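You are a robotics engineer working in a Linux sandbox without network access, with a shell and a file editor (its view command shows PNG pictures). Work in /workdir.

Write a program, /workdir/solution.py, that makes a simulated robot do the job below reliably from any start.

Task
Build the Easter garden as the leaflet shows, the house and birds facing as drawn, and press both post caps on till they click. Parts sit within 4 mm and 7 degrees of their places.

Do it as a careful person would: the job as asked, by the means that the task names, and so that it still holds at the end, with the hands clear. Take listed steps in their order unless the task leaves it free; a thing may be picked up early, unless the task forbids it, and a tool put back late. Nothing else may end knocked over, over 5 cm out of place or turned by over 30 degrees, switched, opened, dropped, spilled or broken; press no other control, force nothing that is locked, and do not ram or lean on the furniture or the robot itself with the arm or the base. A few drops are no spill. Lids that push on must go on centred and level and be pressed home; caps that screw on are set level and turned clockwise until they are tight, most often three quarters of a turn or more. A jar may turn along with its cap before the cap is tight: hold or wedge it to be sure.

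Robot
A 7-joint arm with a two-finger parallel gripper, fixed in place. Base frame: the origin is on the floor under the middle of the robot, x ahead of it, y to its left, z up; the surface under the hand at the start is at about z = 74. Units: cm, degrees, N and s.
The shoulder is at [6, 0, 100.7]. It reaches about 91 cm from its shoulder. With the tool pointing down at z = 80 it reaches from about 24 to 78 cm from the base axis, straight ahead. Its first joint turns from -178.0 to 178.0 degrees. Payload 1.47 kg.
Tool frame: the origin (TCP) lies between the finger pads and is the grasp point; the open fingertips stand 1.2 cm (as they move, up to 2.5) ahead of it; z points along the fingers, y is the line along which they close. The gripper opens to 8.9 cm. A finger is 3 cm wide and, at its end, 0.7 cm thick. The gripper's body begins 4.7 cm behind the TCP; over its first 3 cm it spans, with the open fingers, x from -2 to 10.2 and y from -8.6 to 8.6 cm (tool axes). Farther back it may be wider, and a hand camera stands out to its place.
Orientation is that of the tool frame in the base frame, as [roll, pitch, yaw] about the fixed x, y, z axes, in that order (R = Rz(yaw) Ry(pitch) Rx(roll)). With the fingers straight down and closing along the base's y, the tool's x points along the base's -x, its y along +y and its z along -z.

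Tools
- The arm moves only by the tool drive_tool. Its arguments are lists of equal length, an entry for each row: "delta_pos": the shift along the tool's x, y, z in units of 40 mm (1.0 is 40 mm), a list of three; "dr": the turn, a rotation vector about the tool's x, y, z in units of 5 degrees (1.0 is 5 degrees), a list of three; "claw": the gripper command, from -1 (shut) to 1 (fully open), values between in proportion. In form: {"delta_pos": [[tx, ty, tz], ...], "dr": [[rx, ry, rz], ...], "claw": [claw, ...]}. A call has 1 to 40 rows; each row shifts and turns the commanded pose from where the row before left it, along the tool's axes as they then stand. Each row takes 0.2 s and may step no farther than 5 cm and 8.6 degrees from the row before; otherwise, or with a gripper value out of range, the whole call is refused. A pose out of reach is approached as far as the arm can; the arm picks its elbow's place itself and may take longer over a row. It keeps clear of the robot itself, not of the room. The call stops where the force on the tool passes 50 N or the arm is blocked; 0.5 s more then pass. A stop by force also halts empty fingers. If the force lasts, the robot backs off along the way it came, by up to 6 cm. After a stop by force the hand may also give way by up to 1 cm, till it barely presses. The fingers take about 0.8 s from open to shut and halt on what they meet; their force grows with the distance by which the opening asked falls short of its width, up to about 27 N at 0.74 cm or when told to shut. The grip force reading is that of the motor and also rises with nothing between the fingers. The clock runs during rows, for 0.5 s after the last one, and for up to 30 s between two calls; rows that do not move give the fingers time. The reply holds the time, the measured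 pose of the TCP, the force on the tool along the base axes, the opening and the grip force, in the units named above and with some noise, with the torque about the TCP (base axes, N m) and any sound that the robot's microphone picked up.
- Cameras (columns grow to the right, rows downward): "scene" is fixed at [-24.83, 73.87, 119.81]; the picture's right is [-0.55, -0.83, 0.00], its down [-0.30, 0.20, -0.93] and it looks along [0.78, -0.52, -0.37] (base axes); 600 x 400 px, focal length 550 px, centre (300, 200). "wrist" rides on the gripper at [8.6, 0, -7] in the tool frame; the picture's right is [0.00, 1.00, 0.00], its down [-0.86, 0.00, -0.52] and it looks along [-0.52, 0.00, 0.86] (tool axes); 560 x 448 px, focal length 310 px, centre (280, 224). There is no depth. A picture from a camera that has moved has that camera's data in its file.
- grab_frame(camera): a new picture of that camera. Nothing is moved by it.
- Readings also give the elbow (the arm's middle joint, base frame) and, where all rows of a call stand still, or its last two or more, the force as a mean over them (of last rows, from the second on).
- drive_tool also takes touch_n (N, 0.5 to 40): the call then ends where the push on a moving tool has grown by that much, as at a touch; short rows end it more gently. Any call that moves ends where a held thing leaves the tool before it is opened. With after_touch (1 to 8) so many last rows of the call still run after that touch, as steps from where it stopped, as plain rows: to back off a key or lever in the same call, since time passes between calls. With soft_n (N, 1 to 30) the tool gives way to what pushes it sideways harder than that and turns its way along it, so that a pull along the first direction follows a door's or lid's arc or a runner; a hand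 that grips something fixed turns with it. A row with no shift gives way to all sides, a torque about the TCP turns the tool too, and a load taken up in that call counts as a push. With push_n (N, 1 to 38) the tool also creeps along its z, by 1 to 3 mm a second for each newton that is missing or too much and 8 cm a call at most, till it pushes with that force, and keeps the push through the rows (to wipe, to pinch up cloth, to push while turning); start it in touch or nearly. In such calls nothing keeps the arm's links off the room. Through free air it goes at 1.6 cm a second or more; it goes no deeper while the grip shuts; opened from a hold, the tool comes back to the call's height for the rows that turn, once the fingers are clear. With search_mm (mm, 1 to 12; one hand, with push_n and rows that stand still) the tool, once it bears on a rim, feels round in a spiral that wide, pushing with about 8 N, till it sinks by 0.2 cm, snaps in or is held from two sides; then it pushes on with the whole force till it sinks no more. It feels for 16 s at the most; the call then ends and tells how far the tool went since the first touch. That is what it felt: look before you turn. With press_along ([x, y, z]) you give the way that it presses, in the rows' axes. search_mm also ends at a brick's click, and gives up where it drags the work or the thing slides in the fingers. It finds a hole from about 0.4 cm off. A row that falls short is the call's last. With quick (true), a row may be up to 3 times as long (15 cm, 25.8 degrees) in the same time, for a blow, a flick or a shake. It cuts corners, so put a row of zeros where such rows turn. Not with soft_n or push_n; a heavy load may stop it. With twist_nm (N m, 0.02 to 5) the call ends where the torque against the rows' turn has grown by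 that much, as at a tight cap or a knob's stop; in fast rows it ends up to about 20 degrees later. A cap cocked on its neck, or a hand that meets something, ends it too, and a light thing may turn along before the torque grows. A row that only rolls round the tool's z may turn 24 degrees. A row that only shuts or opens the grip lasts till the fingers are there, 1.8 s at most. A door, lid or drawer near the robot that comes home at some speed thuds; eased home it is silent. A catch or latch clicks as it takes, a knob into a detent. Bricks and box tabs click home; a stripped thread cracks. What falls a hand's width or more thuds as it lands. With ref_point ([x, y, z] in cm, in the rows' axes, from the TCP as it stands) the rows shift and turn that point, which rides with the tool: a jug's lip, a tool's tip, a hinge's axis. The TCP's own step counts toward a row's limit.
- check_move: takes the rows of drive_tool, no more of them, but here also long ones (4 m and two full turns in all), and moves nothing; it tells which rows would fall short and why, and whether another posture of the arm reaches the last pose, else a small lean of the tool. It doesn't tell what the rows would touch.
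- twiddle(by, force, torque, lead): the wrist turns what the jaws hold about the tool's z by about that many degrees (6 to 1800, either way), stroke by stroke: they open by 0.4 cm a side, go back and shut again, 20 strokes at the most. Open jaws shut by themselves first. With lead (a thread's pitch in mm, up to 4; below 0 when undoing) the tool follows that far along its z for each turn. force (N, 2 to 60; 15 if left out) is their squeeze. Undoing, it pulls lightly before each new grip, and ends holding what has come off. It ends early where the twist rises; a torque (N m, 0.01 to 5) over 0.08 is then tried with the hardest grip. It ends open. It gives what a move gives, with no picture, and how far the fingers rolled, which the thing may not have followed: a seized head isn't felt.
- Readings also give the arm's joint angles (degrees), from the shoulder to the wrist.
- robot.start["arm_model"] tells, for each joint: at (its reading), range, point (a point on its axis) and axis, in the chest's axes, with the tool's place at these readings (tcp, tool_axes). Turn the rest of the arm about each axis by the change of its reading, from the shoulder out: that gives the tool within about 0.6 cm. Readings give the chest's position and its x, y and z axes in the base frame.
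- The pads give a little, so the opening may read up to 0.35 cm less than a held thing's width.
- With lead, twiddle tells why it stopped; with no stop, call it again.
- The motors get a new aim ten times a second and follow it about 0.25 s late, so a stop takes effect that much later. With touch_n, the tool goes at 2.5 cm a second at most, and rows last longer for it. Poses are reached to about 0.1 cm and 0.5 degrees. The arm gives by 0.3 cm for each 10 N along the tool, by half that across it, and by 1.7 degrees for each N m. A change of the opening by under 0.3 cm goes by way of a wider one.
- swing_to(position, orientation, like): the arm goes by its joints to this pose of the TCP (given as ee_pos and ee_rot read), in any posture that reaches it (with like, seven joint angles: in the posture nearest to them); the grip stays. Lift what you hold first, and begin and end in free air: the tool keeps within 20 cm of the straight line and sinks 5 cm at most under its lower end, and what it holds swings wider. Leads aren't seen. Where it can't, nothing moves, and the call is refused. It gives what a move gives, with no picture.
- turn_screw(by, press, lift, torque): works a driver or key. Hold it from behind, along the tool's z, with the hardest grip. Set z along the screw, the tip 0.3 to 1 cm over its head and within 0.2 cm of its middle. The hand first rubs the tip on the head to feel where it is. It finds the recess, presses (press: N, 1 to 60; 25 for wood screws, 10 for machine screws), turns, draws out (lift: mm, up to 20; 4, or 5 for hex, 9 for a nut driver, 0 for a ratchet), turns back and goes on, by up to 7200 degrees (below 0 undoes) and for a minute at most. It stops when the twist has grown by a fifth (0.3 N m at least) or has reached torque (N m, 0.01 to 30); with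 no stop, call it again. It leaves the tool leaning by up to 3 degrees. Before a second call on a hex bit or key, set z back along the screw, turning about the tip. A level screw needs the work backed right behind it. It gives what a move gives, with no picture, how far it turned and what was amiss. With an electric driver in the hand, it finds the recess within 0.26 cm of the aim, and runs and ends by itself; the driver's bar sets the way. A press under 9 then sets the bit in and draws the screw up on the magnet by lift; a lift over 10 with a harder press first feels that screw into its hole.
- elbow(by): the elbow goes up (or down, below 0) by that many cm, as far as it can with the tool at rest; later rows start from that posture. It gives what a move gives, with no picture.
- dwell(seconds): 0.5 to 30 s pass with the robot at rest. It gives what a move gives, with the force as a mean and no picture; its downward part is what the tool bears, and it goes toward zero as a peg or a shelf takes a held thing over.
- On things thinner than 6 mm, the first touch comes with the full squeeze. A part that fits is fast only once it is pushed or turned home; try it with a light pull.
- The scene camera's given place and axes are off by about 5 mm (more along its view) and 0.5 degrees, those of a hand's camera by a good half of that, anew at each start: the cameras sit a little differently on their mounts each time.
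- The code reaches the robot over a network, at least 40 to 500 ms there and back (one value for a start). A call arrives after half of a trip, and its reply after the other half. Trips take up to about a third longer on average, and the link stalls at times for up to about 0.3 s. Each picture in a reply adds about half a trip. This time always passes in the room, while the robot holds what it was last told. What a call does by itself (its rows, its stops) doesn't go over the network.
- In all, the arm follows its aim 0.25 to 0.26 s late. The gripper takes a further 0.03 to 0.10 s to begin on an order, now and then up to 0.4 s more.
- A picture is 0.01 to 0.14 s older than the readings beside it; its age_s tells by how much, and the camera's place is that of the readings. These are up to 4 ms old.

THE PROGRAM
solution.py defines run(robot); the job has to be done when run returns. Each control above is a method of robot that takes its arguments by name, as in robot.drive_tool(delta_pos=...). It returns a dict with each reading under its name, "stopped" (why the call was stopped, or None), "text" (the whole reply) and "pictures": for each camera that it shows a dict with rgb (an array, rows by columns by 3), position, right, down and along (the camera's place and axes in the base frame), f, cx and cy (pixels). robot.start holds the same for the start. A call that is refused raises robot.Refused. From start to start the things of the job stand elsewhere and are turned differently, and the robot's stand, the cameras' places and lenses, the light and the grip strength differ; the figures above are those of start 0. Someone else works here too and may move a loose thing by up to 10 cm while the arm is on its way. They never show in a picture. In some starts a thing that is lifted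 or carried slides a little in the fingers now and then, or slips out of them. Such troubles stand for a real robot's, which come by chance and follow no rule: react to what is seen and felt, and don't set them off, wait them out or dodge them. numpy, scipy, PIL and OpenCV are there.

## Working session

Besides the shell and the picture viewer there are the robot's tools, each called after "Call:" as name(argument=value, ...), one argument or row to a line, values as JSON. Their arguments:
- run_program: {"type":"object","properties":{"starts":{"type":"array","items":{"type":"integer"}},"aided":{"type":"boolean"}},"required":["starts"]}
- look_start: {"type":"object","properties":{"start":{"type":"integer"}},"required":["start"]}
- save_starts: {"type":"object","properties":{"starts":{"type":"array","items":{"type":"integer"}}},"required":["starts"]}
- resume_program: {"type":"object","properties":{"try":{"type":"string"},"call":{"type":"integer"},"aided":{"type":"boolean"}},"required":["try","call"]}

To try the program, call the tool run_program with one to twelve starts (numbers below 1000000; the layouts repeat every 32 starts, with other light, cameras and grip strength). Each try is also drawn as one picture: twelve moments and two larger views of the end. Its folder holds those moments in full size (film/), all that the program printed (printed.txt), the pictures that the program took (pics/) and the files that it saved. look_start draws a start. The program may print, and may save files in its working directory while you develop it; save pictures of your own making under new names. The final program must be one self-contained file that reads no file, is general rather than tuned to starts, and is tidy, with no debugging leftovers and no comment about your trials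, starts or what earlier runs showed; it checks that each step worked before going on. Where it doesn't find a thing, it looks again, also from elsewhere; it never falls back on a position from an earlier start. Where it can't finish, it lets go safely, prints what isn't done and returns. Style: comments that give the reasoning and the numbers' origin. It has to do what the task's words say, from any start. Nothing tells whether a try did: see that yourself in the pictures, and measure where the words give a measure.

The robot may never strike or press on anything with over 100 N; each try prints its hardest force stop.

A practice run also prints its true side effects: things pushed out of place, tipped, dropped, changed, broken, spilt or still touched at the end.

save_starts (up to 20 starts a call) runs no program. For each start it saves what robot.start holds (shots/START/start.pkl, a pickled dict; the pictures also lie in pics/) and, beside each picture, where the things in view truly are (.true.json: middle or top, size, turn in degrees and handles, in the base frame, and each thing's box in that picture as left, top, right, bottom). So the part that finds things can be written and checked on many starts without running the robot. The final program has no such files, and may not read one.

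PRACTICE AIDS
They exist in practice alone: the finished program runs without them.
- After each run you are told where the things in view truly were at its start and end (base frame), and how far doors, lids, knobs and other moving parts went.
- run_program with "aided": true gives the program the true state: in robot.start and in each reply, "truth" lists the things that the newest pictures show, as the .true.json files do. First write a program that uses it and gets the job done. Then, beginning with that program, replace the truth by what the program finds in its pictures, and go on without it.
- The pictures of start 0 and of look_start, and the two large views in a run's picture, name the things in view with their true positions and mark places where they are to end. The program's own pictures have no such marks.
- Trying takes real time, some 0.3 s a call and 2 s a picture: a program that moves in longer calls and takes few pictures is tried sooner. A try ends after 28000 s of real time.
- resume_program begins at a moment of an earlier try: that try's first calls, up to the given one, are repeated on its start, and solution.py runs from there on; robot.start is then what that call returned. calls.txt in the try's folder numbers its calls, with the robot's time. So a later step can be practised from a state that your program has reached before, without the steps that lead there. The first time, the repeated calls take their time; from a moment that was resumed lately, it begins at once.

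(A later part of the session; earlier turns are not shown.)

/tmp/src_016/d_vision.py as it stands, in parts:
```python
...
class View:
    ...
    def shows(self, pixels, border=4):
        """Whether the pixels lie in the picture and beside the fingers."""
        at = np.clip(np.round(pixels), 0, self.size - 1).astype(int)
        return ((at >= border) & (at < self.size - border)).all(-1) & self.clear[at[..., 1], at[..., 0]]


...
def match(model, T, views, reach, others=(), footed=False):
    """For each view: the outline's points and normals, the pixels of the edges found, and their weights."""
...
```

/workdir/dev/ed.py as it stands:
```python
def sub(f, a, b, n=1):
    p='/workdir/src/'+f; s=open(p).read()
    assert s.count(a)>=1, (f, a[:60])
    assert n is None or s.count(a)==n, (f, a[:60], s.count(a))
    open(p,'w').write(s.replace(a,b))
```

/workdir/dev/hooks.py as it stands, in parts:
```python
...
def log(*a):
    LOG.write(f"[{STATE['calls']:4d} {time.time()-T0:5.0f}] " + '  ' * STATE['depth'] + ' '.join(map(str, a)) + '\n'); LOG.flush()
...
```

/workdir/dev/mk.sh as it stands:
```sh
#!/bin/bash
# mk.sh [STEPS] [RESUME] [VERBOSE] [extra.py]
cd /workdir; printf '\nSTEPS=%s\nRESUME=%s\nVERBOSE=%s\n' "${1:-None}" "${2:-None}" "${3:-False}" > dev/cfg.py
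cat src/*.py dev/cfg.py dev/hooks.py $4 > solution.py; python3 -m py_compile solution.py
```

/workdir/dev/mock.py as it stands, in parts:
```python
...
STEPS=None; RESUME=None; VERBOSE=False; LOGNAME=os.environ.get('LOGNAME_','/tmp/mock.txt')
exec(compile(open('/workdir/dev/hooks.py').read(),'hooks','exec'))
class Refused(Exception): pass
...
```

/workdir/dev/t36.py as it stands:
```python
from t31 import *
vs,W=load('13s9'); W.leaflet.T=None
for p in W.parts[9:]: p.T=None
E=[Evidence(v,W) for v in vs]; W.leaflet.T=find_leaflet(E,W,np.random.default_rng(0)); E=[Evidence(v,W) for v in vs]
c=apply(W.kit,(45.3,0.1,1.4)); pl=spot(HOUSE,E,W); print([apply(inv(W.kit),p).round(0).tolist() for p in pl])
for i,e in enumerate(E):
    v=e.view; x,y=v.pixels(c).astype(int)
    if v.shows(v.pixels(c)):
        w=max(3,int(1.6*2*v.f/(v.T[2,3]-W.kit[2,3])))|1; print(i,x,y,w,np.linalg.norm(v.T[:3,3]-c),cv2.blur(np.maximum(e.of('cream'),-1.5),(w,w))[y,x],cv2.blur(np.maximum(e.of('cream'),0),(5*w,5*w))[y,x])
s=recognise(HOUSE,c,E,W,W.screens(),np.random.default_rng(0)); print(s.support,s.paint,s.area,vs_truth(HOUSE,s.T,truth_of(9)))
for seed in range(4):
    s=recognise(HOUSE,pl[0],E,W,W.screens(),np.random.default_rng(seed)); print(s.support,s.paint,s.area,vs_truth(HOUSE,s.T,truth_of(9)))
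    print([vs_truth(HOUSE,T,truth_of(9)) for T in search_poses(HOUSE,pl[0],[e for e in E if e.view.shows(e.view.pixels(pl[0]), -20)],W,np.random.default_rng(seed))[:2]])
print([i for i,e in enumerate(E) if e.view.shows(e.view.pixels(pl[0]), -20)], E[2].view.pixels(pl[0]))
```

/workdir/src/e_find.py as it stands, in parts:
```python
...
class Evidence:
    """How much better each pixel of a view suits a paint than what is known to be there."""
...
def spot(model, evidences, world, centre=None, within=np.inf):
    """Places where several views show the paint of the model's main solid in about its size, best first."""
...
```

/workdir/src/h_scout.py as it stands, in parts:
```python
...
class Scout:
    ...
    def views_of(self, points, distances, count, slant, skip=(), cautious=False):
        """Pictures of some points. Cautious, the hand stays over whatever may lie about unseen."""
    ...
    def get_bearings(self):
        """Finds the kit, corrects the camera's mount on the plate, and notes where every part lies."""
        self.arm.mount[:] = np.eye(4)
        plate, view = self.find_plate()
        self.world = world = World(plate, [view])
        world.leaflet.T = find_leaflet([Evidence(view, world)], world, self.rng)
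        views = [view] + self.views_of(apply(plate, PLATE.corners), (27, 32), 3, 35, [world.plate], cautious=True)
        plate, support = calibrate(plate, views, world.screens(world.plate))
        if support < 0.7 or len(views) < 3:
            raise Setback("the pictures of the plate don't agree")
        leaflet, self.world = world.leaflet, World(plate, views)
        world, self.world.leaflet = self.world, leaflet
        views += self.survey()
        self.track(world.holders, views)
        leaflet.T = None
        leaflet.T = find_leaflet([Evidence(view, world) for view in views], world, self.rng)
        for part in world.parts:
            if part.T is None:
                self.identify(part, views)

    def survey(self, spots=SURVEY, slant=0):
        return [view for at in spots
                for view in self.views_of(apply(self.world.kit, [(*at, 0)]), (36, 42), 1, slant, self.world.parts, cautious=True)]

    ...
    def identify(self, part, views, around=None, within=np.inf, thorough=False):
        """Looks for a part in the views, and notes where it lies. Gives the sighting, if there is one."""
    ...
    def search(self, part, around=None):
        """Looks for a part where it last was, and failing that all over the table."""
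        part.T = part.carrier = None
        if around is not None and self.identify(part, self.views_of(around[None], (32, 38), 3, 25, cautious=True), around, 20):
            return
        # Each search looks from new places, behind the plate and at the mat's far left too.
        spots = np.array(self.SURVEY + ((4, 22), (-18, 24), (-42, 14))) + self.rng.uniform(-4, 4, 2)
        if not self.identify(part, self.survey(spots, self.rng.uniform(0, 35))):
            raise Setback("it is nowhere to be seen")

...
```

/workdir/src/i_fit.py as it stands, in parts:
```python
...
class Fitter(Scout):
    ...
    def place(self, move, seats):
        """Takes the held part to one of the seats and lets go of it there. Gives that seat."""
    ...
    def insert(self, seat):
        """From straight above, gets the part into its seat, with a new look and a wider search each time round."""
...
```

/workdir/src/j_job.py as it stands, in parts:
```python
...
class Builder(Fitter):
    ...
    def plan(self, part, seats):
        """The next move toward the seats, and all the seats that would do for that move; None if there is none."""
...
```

```bash
cd /workdir && cat > /tmp/e5.py <<'EOF'
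import sys; sys.path.insert(0,'/workdir/dev')
from ed import sub
sub('d_vision.py','''return ((at >= border) & (at < self.size - border)).all(-1)''','''return ((pixels >= border) & (pixels < self.size - border)).all(-1)''')
sub('h_scout.py','''        for part in world.parts:
            if part.T is None:
                self.identify(part, views)
''','''        for part in [p for p in world.parts if p.T is None and not self.identify(p, views)]:
            with contextlib.suppress(Setback):  # it is looked for again when its turn comes
                self.search(part)
''')
sub('h_scout.py','''        part.T = part.carrier = None
        if around is not None and self.identify(part, self.views_of(around[None], (32, 38), 3, 25, cautious=True), around, 20):
            return
''','''        def found_near(place):
            return self.identify(part, self.views_of(place[None], (32, 38), 3, 25, cautious=True), place, 20)

        part.T = part.carrier = None
        if around is not None and found_near(around):
            return
''')
sub('h_scout.py','''        if not self.identify(part, self.survey(spots, self.rng.uniform(0, 35))):
            raise''','''        views = self.survey(spots, self.rng.uniform(0, 35))
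        if self.identify(part, views):
            return
        if not any(map(found_near, spot(part.model, [Evidence(view, self.world) for view in views], self.world)[:3])):
            raise''')
EOF
python3 /tmp/e5.py; cd dev; OMP_NUM_THREADS=1 python3 t36.py | tail -9 | grep -v '^\[.d'; cd ..; dev/mk.sh
```

```text
0.4992817 0.260118503189895 101.01450383830564 d [ 0.57 -0.32  1.29] tilt 138/90 dyaw -1.3
0.46844283 0.29724635072299804 98.49752540646307 d [ 0.48 -0.48  1.25] tilt 137/90 dyaw -5.1
0.40167642 0.15789080089373672 90.8027410158663 d [ 0.39 -0.67  1.69] tilt 47/90 dyaw 171.9
0.49959087 0.2822437225126364 97.11999755507159 d [ 0.64 -0.09  1.37] tilt 123/90 dyaw -71.7
[2, 7] [233.795 432.816]
```

Call:
run_program(
  starts=[6,9],
)

```text
start 6: the program ran to its end; ended at 1659 s after 777 calls; force stops 0; side effects: none; picture: runs/017_start6/film.png
truly, at the start (base frame, cm): fence picket middle [27.2, 60.5, 78.6], turned -45.0 degrees; fence picket middle [30.8, 56.9, 78.6], turned -45.0 degrees; fence picket middle [34.3, 53.4, 78.6], turned -45.0 degrees; fence picket middle [22.3, 55.5, 78.6], turned -45.0 degrees; fence picket middle [25.8, 52.0, 78.6], turned -45.0 degrees; fence picket middle [29.3, 48.4, 78.6], turned -45.0 degrees; fence post middle [18.7, 48.4, 78.0], turned -45.0 degrees; fence post middle [23.3, 43.8, 78.0], turned -45.0 degrees; fence rail middle [33.9, 24.0, 75.8], turned -45.0 degrees; hen house middle [55.4, -4.5, 78.0], turned 28.0 degrees; hen house roof middle [65.6, 0.8, 76.0], turned 90.0 degrees; wooden tulip middle [57.1, 9.3, 75.3], turned -42.0 degrees; wooden tulip middle [53.5, 5.3, 75.3], turned -162.0 degrees; wooden tulip middle [73.9, 28.7, 74.7], turned 13.0 degrees;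 wooden hen middle [83.6, 22.2, 77.1], turned 83.0 degrees; peg chick middle [37.3, 12.7, 77.3], turned 24.0 degrees
truly, at the end (base frame, cm): fence picket middle [54.5, 32.6, 79.3], turned 135.0 degrees; fence picket middle [52.1, 35.1, 79.3], turned 135.0 degrees; fence picket middle [49.7, 37.4, 79.3], turned 135.0 degrees; fence picket middle [47.3, 39.8, 79.3], turned 135.0 degrees; fence picket middle [44.9, 42.2, 79.3], turned -45.0 degrees; fence picket middle [42.5, 44.6, 79.3], turned -45.0 degrees; fence post middle [57.0, 30.2, 78.7], turned -46.0 degrees; fence post middle [40.0, 47.1, 78.7], turned 45.0 degrees; fence rail middle [48.4, 38.7, 80.6], turned -45.0 degrees; hen house middle [38.1, 41.3, 78.9], turned -45.0 degrees; hen house roof middle [38.1, 41.3, 82.6], turned 135.0 degrees; wooden tulip middle [48.7, 32.2, 79.0], turned 128.0 degrees; wooden tulip middle [51.1, 29.8, 79.0], turned 176.0 degrees; wooden tulip middle [53.4, 27.5, 79.0], turned -150.0 degrees; wooden hen middle [44.2, 35.3, 78.6], turned -45.0 degrees; peg chick middle [43.5, 28.9, 78.2], turned -46.0 degrees
The red tulip: it slipped out of the fingers.
The red tulip: the fingers didn't get it.
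The garden is built, and both caps have clicked.

start 9: the program ran to its end; ended at 1512 s after 843 calls; force stops 0; side effects: none; picture: runs/017_start9/film.png
truly, at the start (base frame, cm): fence picket middle [37.8, 64.0, 78.6], turned -45.0 degrees; fence picket middle [41.4, 60.5, 78.6], turned -45.0 degrees; fence picket middle [44.9, 56.9, 78.6], turned -45.0 degrees; fence picket middle [32.9, 59.0, 78.6], turned -45.0 degrees; fence picket middle [36.4, 55.5, 78.6], turned -45.0 degrees; fence picket middle [40.0, 52.0, 78.6], turned -45.0 degrees; fence post middle [29.3, 52.0, 78.0], turned -45.0 degrees; fence post middle [33.9, 47.4, 78.0], turned -45.0 degrees; fence rail middle [44.5, 27.6, 75.8], turned -45.0 degrees; hen house middle [76.7, -4.3, 76.0], turned -122.0 degrees; hen house roof middle [55.5, 9.8, 76.0], turned 106.0 degrees; wooden tulip middle [82.8, 28.4, 74.7], turned 52.0 degrees; wooden tulip middle [73.4, 10.7, 75.3], turned 48.0 degrees; wooden tulip middle [74.9, 32.0, 75.3], turned -96.0 degrees; wooden hen middle [77.0, 22.3, 77.7], turned -171.0 degrees; peg chick middle [48.3, 14.7, 77.3], turned -80.0 degrees
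truly, at the end (base frame, cm): fence picket middle [65.1, 35.9, 79.3], turned 135.0 degrees; fence picket middle [62.7, 38.4, 79.3], turned 135.0 degrees; fence picket middle [60.3, 40.8, 79.3], turned 134.0 degrees; fence picket middle [57.9, 43.2, 79.3], turned 134.0 degrees; fence picket middle [55.5, 45.6, 79.3], turned 134.0 degrees; fence picket middle [53.1, 48.1, 79.3], turned -46.0 degrees; fence post middle [67.5, 33.5, 78.7], turned -136.0 degrees; fence post middle [50.7, 50.6, 78.7], turned -46.0 degrees; fence rail middle [59.1, 42.0, 80.6], turned -46.0 degrees; hen house middle [48.8, 44.8, 78.9], turned -46.0 degrees; hen house roof middle [48.8, 44.8, 82.6], turned -45.0 degrees; wooden tulip middle [59.3, 35.5, 79.0], turned -164.0 degrees; wooden tulip middle [61.6, 33.1, 79.0], turned -146.0 degrees; wooden tulip middle [63.9, 30.8, 79.0], turned -143.0 degrees; wooden hen middle [54.8, 38.7, 78.6], turned -46.0 degrees; peg chick middle [54.0, 32.3, 78.2], turned -46.0 degrees
The hen: it didn't go in.
The garden is built, and both caps have clicked.
```

```bash
cd /workdir && cat > dev/sumlog.py <<'EOF'
import sys,re,glob
for run in sys.argv[1:]:
    r,_,s=run.partition('s'); f=glob.glob(f'/workdir/runs/{int(r):03d}_start{s}/log.txt')[0]; print('##',run); cur=None; out=[]
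    for l in open(f):
        m=re.match(r'\[\s*(\d+)\s+(\d+)\]\s+(.*)',l)
        if not m: out.append(l.rstrip()[:150]); continue
        c,t,x=m.groups()
        if x.startswith('work_on'): out.append(f'\n{c}/{t}s '+x[13:].replace(' move ','#'))
        elif re.match(r'plan(_aside)? ->',x):
            k=re.search(r'(ROUGH )?to (\w+).*cost (\S+) w (\S+).*lean (\S+)',x); out.append(f" [{'R ' if k[1] else ''}{k[2]} c{k[3]} w{k[4]} l{k[5]}]" if k else ' [none]')
        elif x.startswith('sink'): out.append('.')
        elif x.startswith('regard'):
            v=[float(a) for a in re.findall(r'-?\d+\.\d*',x)]
            out.append(f' R({v[0]:.2f},{v[1]:.2f},{v[2]:.2f};{v[4]:.0f},s{v[6]:.0f})' if max(map(abs,v[:3]))>.12 or max(map(abs,v[3:]))>4 else 'r'+('!' if 'False' in x else ''))
        elif x.startswith('SETBACK'): 
            k=' !!'+x[11:80]
            if not out or out[-1].split(' ',2)[-1]!=k.split(' ',2)[-1]: out.append(k)
        elif re.match('search|clear_away|press|recover|replan|make_room|held_side|inspect|REFUSED|track',x): out.append(' '+x[:45].replace('REFUSED swing_to it found no way there; nothi','ref').replace('held_sideways -> ','hs:'))
        elif x.startswith('standing') and (' None' in x or float(x.split(' n')[0].split()[-1])>.2): out.append(' '+x[:34])
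        elif x.startswith('identify') and 'NONE' in x: out.append(' '+x)
        elif x.startswith('. ') and re.search(r'left the tool|thud|blocked|passed',x): out.append(f' <{c}:'+re.search(r'left the tool|thud|blocked|passed',x)[0]+'>')
        elif x=='end': out.append(f'\nend {t}s')
    print(''.join(out))
EOF
python3 dev/sumlog.py 17s6 17s9
```

```text
## 17s6

23/39s 0 post#0 [plate c0.0 w1.60 l0/0] track -> holders True [0.07 0.03] 0.08 track -> plate True [0.08 0.  ] 0.02rr...
54/90s 1 post#0 [plate c0.0 w1.60 l0/0] track -> plate True [-0.11 -0.06] -0.01rr.
79/122s 2 picket#0 [plate c0.0 w0.50 l0/0] track -> plate True [0.06 0.07] 0.02rr.
103/157s 3 picket#0 [plate c0.0 w0.50 l0/0]rr.
125/189s 4 picket#0 [plate c0.0 w0.50 l0/0] track -> plate True [-0.07  0.03] -0.06rr.
148/224s 5 picket#0 [plate c0.0 w0.50 l0/0]rr.
171/261s 6 picket#0 [plate c0.0 w0.50 l0/0]rr.
193/296s 7 picket#0 [plate c0.0 w0.50 l0/0]rr.
221/339s 8 rail#0 [plate c1.2 w1.70 l0/0] track -> holders True [-0.16 -0.01] -0.02rr.
244/381s 9 cap#0 [plate c1.5 w2.02 l0/0] track -> plate True [0.08 0.05] 0.11rr.
274/432s 10 cap#0 [plate c2.0 w2.02 l0/0] track -> plate True [-0.09 -0.04] -0.05rr...
307/511s 11 house#0 [plate c0.0 w4.00 l0/0]rr.
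338/565s 12 roof#0 [plate c0.4 w4.80 l0/0]rr.
368/614s 13 red tulip#0 [none] [R mat c1.8 w0.65 l4/3] <382:left the tool> !!pick it slipped out of the fingers
382/637s 13 red tulip#1 search red tulip [mat c25.4 w2.15 l20/17] !!pick the fingers didn't get it
403/707s 13 red tulip#2 [none] [R mat c2.3 w0.63 l10/10]
427/744s 13 red tulip#3 [plate c5.7 w2.15 l30/53]rr...
462/803s 14 pink tulip#0 [mat c13.3 w0.60 l0/5]r
487/860s 14 pink tulip#1 [plate c3.6 w2.15 l60/23]rr.
519/899s 15 purple tulip#0 [none] [R mat c0.1 w2.53 l4/4]
546/933s 15 purple tulip#1 [plate c7.1 w2.15 l40/44]rr..
577/972s 16 hen#0 [holders c8.4 w4.88 l30/30]rr.
607/1014s 16 hen#1 [plate c0.3 w2.60 l0/0] track -> holders True [ 0.02 -0.07] 0.04rr.
632/1049s 17 chick#0 [plate c2.1 w2.90 l20/20] track -> plate True [-0.03 -0.02] -0.26r track -> plate True [0.07 0.07] 0.27r.
667/1104s 18 chick#0 [plate c1.7 w2.90 l20/20] R(0.03,0.10,-0.04;-1,s5)r... hs:True.... hs:True..r......
738/1226s 19 egg#0 [plate c1.6 w2.60 l20/20]rr. inspect all
end 1295s
## 17s9

24/38s 0 post#0 [plate c0.0 w1.60 l0/0]rr......
61/95s 1 post#0 [plate c0.0 w1.60 l0/0] track -> plate True [ 0.03 -0.07] 0.04rr.
85/122s 2 picket#0 [plate c0.0 w0.50 l0/0] track -> holders True [-0.02 -0.09] -0.03rr.
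110/157s 3 picket#0 [plate c0.0 w0.50 l0/0]rr..
134/192s 4 picket#0 [plate c0.0 w0.50 l0/0]rr.
160/229s 5 picket#0 [plate c0.0 w0.50 l0/0]rr.
186/265s 6 picket#0 [plate c0.0 w0.50 l0/0]rr..
211/300s 7 picket#0 [plate c0.1 w0.50 l0/0]rr..
236/339s 8 rail#0 [plate c1.1 w1.70 l0/0] R(0.02,-0.02,0.26;-0,s0) replan nowr.
259/379s 9 cap#0 [plate c2.0 w2.02 l0/0]rr.
290/425s 10 cap#0 [plate c2.0 w2.02 l0/0]rr.
319/476s 11 house#0 [mat c9.5 w4.80 l40/50] R(-0.13,0.00,0.13;-3,s0)
345/532s 11 house#1 [none] [mat c12.1 w4.80 l70/20]r
374/604s 11 house#2 [mat c6.9 w4.80 l0/1]r
398/653s 11 house#3 [plate c2.9 w4.80 l60/30] R(-0.06,-0.02,0.48;-3,s0) replan nowr.
430/705s 12 roof#0 [plate c0.4 w4.80 l0/0] R(0.00,-0.04,0.28;0,s-0) replan nowr.
460/754s 13 red tulip#0 [none] [R mat c4.1 w2.61 l31/31]
485/791s 13 red tulip#1 [plate c5.1 w2.15 l50/32]rr...
520/841s 14 pink tulip#0 [mat c9.8 w2.15 l0/1]r
546/875s 14 pink tulip#1 [plate c3.7 w2.15 l60/23]rr.
578/908s 15 purple tulip#0 [mat c25.9 w2.15 l22/21]r
610/946s 15 purple tulip#1 [plate c3.6 w2.15 l60/23] track -> plate True [-0.11 -0.07] -0.58rr..
643/983s 16 hen#0 [plate c1.4 w2.60 l10/10]r R(0.83,0.02,0.01;14,s0) !!insert it didn't go in recover holding R(-0.49,-0.02,-0.12;-10,s0) replan now
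679/1021s 16 hen#1 [holders c5.5 w2.60 l30/26] track -> holders True [-0.1  -0.13] -0.01rr.
710/1068s 16 hen#2 [plate c0.3 w2.60 l0/0] track -> holders True [0.08 0.09] -0.08 track -> plate True [0.09 0.05] -0.02rr.
736/1100s 17 chick#0 [plate c1.8 w2.90 l20/20]rr.
766/1137s 18 chick#0 [plate c1.8 w2.90 l20/20] track -> plate True [-0.05 -0.08] 0.00rr.
795/1172s 19 egg#0 [plate c2.6 w2.60 l30/30] R(0.03,-0.03,0.07;-0,s-13) replan nowr.. inspect all
end 1240s
```

```bash
cd /workdir && awk '/==== 18 chick/,/==== 19/' runs/017_start6/log.txt | cut -c1-170 | sed 's/TOUCH.*//' | head -90
```

```text
[ 667  1104] work_on ==== 18 chick move 0
[ 675  1113]   identify -> chick [10.33 -5.55  2.74] tilt 0 yaw -21 sup 0.83 paint 2.4 area 27.7 merit 136.5
[ 675  1114]   plan -> to plate [ 3.34 10.53  0.9 ] tilt 0 yaw -90 cost 1.7 w 2.90 open 3.9 lean 20/20 cam [ 0.8  0.5 -0.3] [ 0.8 -0.5 -0.3] tcp [0.35 0.54 4.05]
[ 679  1118]     last_look -> [-0.01  0.01  0.02]
[ 683  1122]   pick -> gap 2.75 of 2.9 off [-0.02  0.   -0.01]
[ 686  1127]   regard -> True foot moved [ 0.03  0.1  -0.04] turn(tool) [-4.1 -0.7 -4.3] spin 5.4
[ 689  1131]     regard -> True foot moved [ 0.01 -0.01 -0.03] turn(tool) [ 0.  -0.5 -0.2] spin 0.2
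[ 691  1135]       . 3.5 F [0.0, 1.5, 0.4] gap 2.75 foot [-0.02 -0.01  1.12] 0.2 | row 11: 
[ 691  1135]     sink -> aim [ 0. -0.] -0.0 hover [ 0.02 -0.01  1.44] end [-0.02 -0.01  1.12] 0.2 F [0.  1.5 0.4]
[ 693  1139]       . 3.5 F [0.5, 0.4, -0.3] gap 2.75 foot [-0.02 -0.01  1.08] -0.8 | row 10: 
[ 693  1139]     sink -> aim [0.01 0.02] -0.8 hover [0.01 0.01 1.33] end [-0.02 -0.01  1.08] -0.8 F [ 0.5  0.4 -0.3]
[ 695  1143]       . 3.5 F [1.2, 1.1, -1.3] gap 2.75 foot [0.04 0.04 1.  ] -0.8 | row 16: 
[ 696  1145]       . 3.5 F [-0.4, 0.7, -0.4] gap 2.75 foot [0.03 0.06 0.92] -0.8 | row 6: 
[ 697  1149]       . 3.5 F [0.6, -0.3, -0.3] gap 2.75 foot [0.04 0.05 0.77] -0.8 | row 9: 
[ 698  1151]       . 3.5 F [0.0, -0.3, -1.0] gap 2.75 foot [0.03 0.05 0.77] -0.8 | row 4: 
[ 698  1151]     sink -> aim [0.05 0.03] -0.4 hover [0.09 0.06 1.39] end [0.03 0.05 0.77] -0.8 F [ 0.  -0.3 -1. ]
[ 699  1153]       . 2.5 F [0.5, 0.3, 0.9] gap 2.75 foot [ 0.08 -0.    0.8 ] -0.7 | row 5: 
[ 700  1154]       . F [-2.9, 0.2, 1.1] gap 2.75 foot [0.06 0.02 0.73] -0.7 |  | 
[ 700  1154]     held_sideways -> True
[ 703  1159]       . 3.5 F [-0.5, 0.3, 1.6] gap 2.75 foot [-0.15 -0.    1.19] 0.0 | row 10: 
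[ 703  1159]     sink -> aim [-0.05 -0.06] 0.0 hover [-0.14 -0.01  1.39] end [-0.15 -0.    1.19] 0.0 F [-0.5  0.3  1.6]
[ 705  1163]       . 3.5 F [1.2, -1.0, 0.5] gap 2.75 foot [0.05 0.01 1.09] -0.5 | row 14: 
[ 705  1163]     sink -> aim [0.05 0.03] -0.4 hover [0.1  0.03 1.38] end [0.05 0.01 1.09] -0.5 F [ 1.2 -1.   0.5]
[ 707  1166]       . 3.5 F [-0.2, -0.7, 0.3] gap 2.75 foot [-0.15 -0.21  1.2 ] -0.4 | row 6: 
[ 707  1166]     sink -> aim [-0.05 -0.09] -0.4 hover [-0.05 -0.1   1.3 ] end [-0.15 -0.21  1.2 ] -0.4 F [-0.2 -0.7  0.3]
[ 709  1170]       . 3.5 F [0.5, -0.3, -0.3] gap 2.75 foot [0.04 0.01 1.03] 0.3 | row 13: 
[ 710  1173]       . 3.5 F [-0.7, -0.8, -0.1] gap 2.75 foot [0.05 0.02 0.77] 0.4 | row 10: 
[ 711  1175]       . 3.5 F [-0.1, -0.4, -0.2] gap 2.75 foot [0.04 0.01 0.76] 0.4 | row 4: 
[ 711  1175]     sink -> aim [-0.03 -0.08] 0.4 hover [ 0.05 -0.06  1.33] end [0.04 0.01 0.76] 0.4 F [-0.1 -0.4 -0.2]
[ 712  1178]       . 2.5 F [0.7, -0.3, -0.6] gap 2.75 foot [0.05 0.01 0.79] 0.4 | row 7: 
[ 713  1180]     held_sideways -> True
[ 716  1183]       . 3.5 F [-0.4, -0.7, 0.1] gap 2.75 foot [-0.16 -0.2   1.2 ] -0.1 | row 7: 
[ 716  1183]     sink -> aim [-0.05 -0.09] -0.4 hover [-0.01 -0.15  1.44] end [-0.16 -0.2   1.2 ] -0.1 F [-0.4 -0.7  0.1]
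[ 718  1187]       . 3.5 F [-1.1, -0.6, 0.8] gap 2.75 foot [ 0.03 -0.02  1.08] -0.1 | row 12: 
[ 718  1187]     sink -> aim [-0.03 -0.08] 0.4 hover [ 0.05 -0.06  1.32] end [ 0.03 -0.02  1.08] -0.1 F [-1.1 -0.6  0.8]
[ 720  1190]     regard -> True foot moved [ 0.02 -0.   -0.02] turn(tool) [ 0.1 -0.   0.2] spin -0.2
[ 722  1195]       . 3.5 F [0.5, -0.8, -0.5] gap 2.75 foot [-0.02 -0.    1.12] 0.2 | row 14: 
[ 722  1195]     sink -> aim [ 0. -0.] -0.0 hover [-0.   -0.05  1.42] end [-0.02 -0.    1.12] 0.2 F [ 0.5 -0.8 -0.5]
[ 724  1198]       . 3.5 F [0.3, -1.3, 0.3] gap 2.75 foot [-0.05 -0.    1.14] 0.2 | row 10: 
[ 724  1198]     sink -> aim [ 0. -0.] -0.0 hover [-0.06 -0.    1.32] end [-0.05 -0.    1.14] 0.2 F [ 0.3 -1.3  0.3]
[ 726  1202]       . 3.5 F [-0.4, -0.4, 0.9] gap 2.75 foot [-0.03  0.03  1.11] 0.2 | row 11: 
[ 726  1202]     sink -> aim [0.06 0.02] 0.2 hover [ 0.03 -0.08  1.32] end [-0.03  0.03  1.11] 0.2 F [-0.4 -0.4  0.9]
[ 728  1206]       . 3.5 F [0.4, -0.4, 0.3] gap 2.75 foot [0.09 0.   1.16] 0.3 | row 11: 
[ 728  1206]     sink -> aim [0.06 0.02] 0.2 hover [ 0.1  -0.03  1.42] end [0.09 0.   1.16] 0.3 F [ 0.4 -0.4  0.3]
[ 730  1209]       . 3.5 F [0.1, -0.3, 0.4] gap 2.75 foot [-0.09 -0.16  1.19] -0.3 | row 9: 
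[ 730  1209]     sink -> aim [-0.04 -0.09] -0.0 hover [-0.09 -0.16  1.38] end [-0.09 -0.16  1.19] -0.3 F [ 0.1 -0.3  0.4]
[ 733  1220]       . 10.0 F [-0.2, -0.9, 0.8] gap 2.75 foot [0.01 0.1  0.1 ] 1.3 | row 11: 
[ 733  1220]     sink -> aim [0.06 0.12] 1.1 hover [0.1  0.16 1.38] end [0.01 0.1  0.1 ] 1.3 F [-0.2 -0.9  0.8]
[ 738  1226]   standing -> chick 0.06 n1 [-0.   -0.01  0.06] turn 0.5
[ 738  1226] work_on ==== 19 egg move 0
```

```bash
cd /workdir && awk '/==== 11 house move 0/,/==== 12/' runs/017_start9/log.txt | grep -v ' \. ' | cut -c1-190; awk '/==== 16 hen move 0/,/==== 16 hen move 2/' runs/017_start9/log.txt | cut -c1-190; awk '/==== 13 red tulip move 0/,/==== 13 red tulip move 3/' runs/017_start6/log.txt | cut -c1-190; cat dev/t15.py
```

```text
[ 319   476] work_on ==== 11 house move 0
[ 326   487]   identify -> house [45.27  0.11  1.35] tilt 90 yaw -77 sup 0.72 paint 0.9 area 107.6 merit 325.2
[ 326   500]   plan -> to mat [ 1.  0. -0.] tilt 0 yaw -165 cost 9.5 w 4.80 open 5.6 lean 40/50 cam [0.7 0.2 0.6] [ 0.2 -0.6 -0.8] tcp [0.   1.88 5.  ]
[ 329   511]     last_look -> [0.   0.01 0.  ]
[ 333   516]   pick -> gap 4.76 of 4.8 off [-0.02  0.   -0.  ]
[ 338   523]   regard -> True foot moved [-0.13  0.    0.13] turn(tool) [-0.2 -2.9  0. ] spin 0.1
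[ 345   532] work_on ==== 11 house move 1
[ 352   541]   identify -> house [ 1.06 -0.3   3.47] tilt 179 yaw -165 sup 0.81 paint 2.5 area 99.4 merit 491.6
[ 352   559]   plan -> NONE
[ 352   567]   plan_aside -> to mat [1.41 3.36 2.03] tilt 90 yaw 173 cost 12.1 w 4.80 open 5.6 lean 70/20 cam [-0.1  0.3  0.9] [ 0.1  0.9 -0.3] tcp [ 0.   -0.85  3.1 ]
[ 357   582]     last_look -> [-0.01  0.01 -0.  ]
[ 361   588]   pick -> gap 4.79 of 4.8 off [0.02 0.   0.01]
[ 367   596]   regard -> True foot moved [-0.04 -0.04  0.02] turn(tool) [ 0.1  0.8 -0.2] spin -0.2
[ 374   604] work_on ==== 11 house move 2
[ 381   612]   identify -> house [0.97 0.04 2.01] tilt 90 yaw 173 sup 0.81 paint 2.4 area 106.7 merit 520.6
[ 381   628]   plan -> to mat [4.36 0.61 2.03] tilt 90 yaw 83 cost 6.9 w 4.80 open 5.6 lean 0/1 cam [ 0.1  1.  -0. ] [ 1.  -0.1  0. ] tcp [ 0.  -0.9  3.4]
[ 384   635]     last_look -> [-0.01  0.01 -0.01]
[ 388   640]   pick -> gap 4.81 of 4.8 off [ 0.04  0.   -0.05]
[ 391   644]   regard -> True foot moved [-0.12 -0.03  0.11] turn(tool) [-0.1 -0.  -0. ] spin 0.1
[ 398   653] work_on ==== 11 house move 3
[ 405   661]   identify -> house [1.05 0.95 1.97] tilt 90 yaw 84 sup 0.89 paint 2.2 area 106.5 merit 518.5
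[ 405   662]   plan -> to plate [-9.16 15.18  0.95] tilt 0 yaw 0 cost 2.9 w 4.80 open 5.6 lean 60/30 cam [ 0.5 -0.1  0.9] [ 0.  -0.9 -0.5] tcp [ 0.   -0.7   5.81]
[ 409   666]     last_look -> [ 0.01 -0.    0.01]
[ 413   672]   pick -> gap 4.81 of 4.8 off [-0.05  0.   -0.02]
[ 419   684]   regard -> True foot moved [-0.06 -0.02  0.48] turn(tool) [-0.2 -2.8 -0.1] spin 0.2
[ 419   684]   replan now
[ 422   688]     regard -> True foot moved [-0.01  0.    0.01] turn(tool) [-0.1 -0.1  0. ] spin 0.0
[ 425   700]     sink -> aim [-0.  0.] -0.0 hover [0.03 0.   1.37] end [ 0.01  0.03 -0.02] -0.2 F [0.5 0.1 1.5]
[ 430   705]   standing -> house -0.06 n1 [ 0.03  0.01 -0.06] turn 0.2
[ 430   705] work_on ==== 12 roof move 0
[ 643   983] work_on ==== 16 hen move 0
[ 650   992]   identify -> hen [26.75 19.17  3.11] tilt 0 yaw -126 sup 0.90 paint 2.6 area 32.0 merit 170.2
[ 650   992]   plan -> to plate [-0.76 15.02  0.93] tilt 0 yaw -0 cost 1.4 w 2.60 open 3.4 lean 10/10 cam [0.6 0.8 0.2] [-1.   0.   0.2] tcp [-0.61  0.    4.48]
[ 655   996]     last_look -> [-0.    0.    0.01]
[ 659   999]   pick -> gap 2.38 of 2.6 off [0.03 0.   0.1 ]
[ 664  1004]   regard -> True foot moved [-0.03 -0.02 -0.02] turn(tool) [ 0.1 -0.1 -0.4] spin 0.4
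[ 667  1008]     regard -> True foot moved [0.83 0.02 0.01] turn(tool) [-0.4 14.  -0.1] spin 0.0
[ 668  1009]     SETBACK in insert it didn't go in
[ 668  1009]   recover holding
[ 672  1014]     regard -> True foot moved [-0.49 -0.02 -0.12] turn(tool) [  0.1 -10.1  -0.1] spin 0.2
[ 672  1014]     replan now
[ 675  1018]     . 2 F [0.5, 0.1, 0.3] gap 2.38 foot [ -0.08 -13.77  -0.68] -95.8 | row 7: TOUCH | 
[ 679  1021] work_on ==== 16 hen move 1
[ 686  1028]   identify -> hen [-1.4  -2.12  1.88] tilt 56 yaw -97 sup 0.92 paint 2.6 area 37.3 merit 201.3
[ 686  1034]   plan -> to holders [32.   5.5  0.2] tilt 0 yaw -0 cost 5.5 w 2.60 open 3.4 lean 30/26 cam [0.1 0.9 0.5] [-0.9  0.  -0.4] tcp [-0.7   0.    4.18]
[ 690  1040]     last_look -> [ 0.    0.01 -0.  ]
[ 694  1044]   pick -> gap 2.36 of 2.6 off [-0.01  0.    0.06]
[ 700  1051]     track -> holders True [-0.1  -0.13] -0.01
[ 700  1051]   regard -> True foot moved [ 0.02 -0.03 -0.01] turn(tool) [-0.   0.4 -0.2] spin 0.2
[ 703  1055]     regard -> True foot moved [-0.   -0.   -0.01] turn(tool) [-0.   0.1 -0.1] spin 0.1
[ 706  1065]       . 10.0 F [-4.2, -0.6, 8.0] gap 2.36 foot [-0.07  0.04 -0.  ] 0.1 |  | 
[ 706  1065]     sink -> aim [0. 0.] 0.0 hover [0.03 0.09 1.44] end [-0.07  0.04 -0.  ] 0.1 F [-4.2 -0.6  8. ]
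[ 707  1066]   . F [2.3, -2.3, -1.3] gap 2.36  |  | 
[ 710  1068] work_on ==== 16 hen move 2
[ 368   614] work_on ==== 13 red tulip move 0
[ 375   621]   identify -> red tulip [26.83  5.75  0.76] tilt 83 yaw 171 sup 0.90 paint 2.4 area 24.0 merit 121.7
[ 375   622]   plan -> NONE
[ 375   626]   plan_aside -> ROUGH to mat [ 0.29 -2.58  0.81] tilt 83 yaw -9 cost 1.8 w 0.65 open 1.4 lean 4/3 cam [-0. -1. -0.] [ 0.  1. -0.] tcp [ 2.31 -1.15 -0.57]
[ 378   631]     last_look -> [-0.    0.01 -0.01]
[ 381   634]     . F [2.2, -2.2, 0.5] gap 0.61  |  | 
[ 382   637]     . F [0.0, 0.3, 0.3] gap 0.02  | row 4: the held thing left the tool | 
[ 382   637]     SETBACK in pick it slipped out of the fingers
[ 382   637] work_on ==== 13 red tulip move 1
[ 382   637]   search red tulip
[ 390   645]     identify -> red tulip [27.32  5.91  0.72] tilt 83 yaw -162 sup 0.90 paint 2.3 area 24.5 merit 122.8
[ 396   652]   identify -> red tulip [27.32  5.9   0.77] tilt 83 yaw 175 sup 0.93 paint 2.6 area 24.6 merit 133.6
[ 396   687]   plan -> to mat [3.01 2.98 0.39] tilt 83 yaw 116 cost 25.4 w 2.15 open 3.0 lean 20/17 cam [-0.  1. -0.] [0.9 0.5 0. ] tcp [ 1.22 -2.07  5.07]
[ 399   701]     last_look -> [ 0.01 -0.   -0.01]
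[ 401   704]     . 4 F [-0.9, -0.3, 1.2] gap 2.96  | row 7: TOUCH | 
[ 403   706]     SETBACK in pick the fingers didn't get it
[ 403   707] work_on ==== 13 red tulip move 2
[ 410   715]   identify -> red tulip [27.35  5.94  0.75] tilt 83 yaw 174 sup 0.89 paint 2.4 area 24.5 merit 125.1
[ 410   715]   plan -> NONE
[ 410   718]   plan_aside -> ROUGH to mat [ 0.22 -2.59  0.83] tilt 83 yaw -6 cost 2.3 w 0.63 open 1.5 lean 10/10 cam [-0.  -1.  -0.2] [ 0.   1.  -0.2] tcp [ 2.11 -1.49  0.5 ]
[ 413   724]     last_look -> [-0.01  0.01  0.  ]
[ 417   728]   pick -> gap 0.58 of 0.6333587169647217 off [ 0.04 -0.   -0.04]
[ 423   740]   . 2 F [0.0, -0.4, 0.9] gap 0.58  | row 15: TOUCH | 
[ 427   744] work_on ==== 13 red tulip move 3
from lib import *
ims=[]; cache={}
for a in sys.argv[1:]:
    run,c=a.split(':'); P=cache.setdefault(run,None) or cache.__setitem__(run,shots(run)) or cache[run]; v,W,part,p=shot(run,int(c),P)
    T=p['T']@p['held']; at=apply(T,part.model.middle)
    ims.append(overlay([],v,3,at,60,gamma=.55)); ims.append(overlay([(part.model,T)],v,3,at,60,gamma=.55))
mont(ims,4,'../v/a.png',[a for a in sys.argv[1:] for _ in 'ab'])
```

```bash
cd /workdir; ls; wc -l src/*.py; ls runs | tail -8
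```

```text
__pycache__
dev
pics
runs
shots
solution.py
src
start0
v
   149 src/a_geom.py
   184 src/b_kit.py
    72 src/c_kin.py
   172 src/d_vision.py
   313 src/e_find.py
   110 src/e_world.py
    69 src/f_arm.py
   312 src/g_plan.py
   214 src/h_scout.py
   236 src/i_fit.py
   280 src/j_job.py
  2111 total
014_start10
014_start2
015_start4
015_start7
016_start4
016_start7
017_start6
017_start9
```

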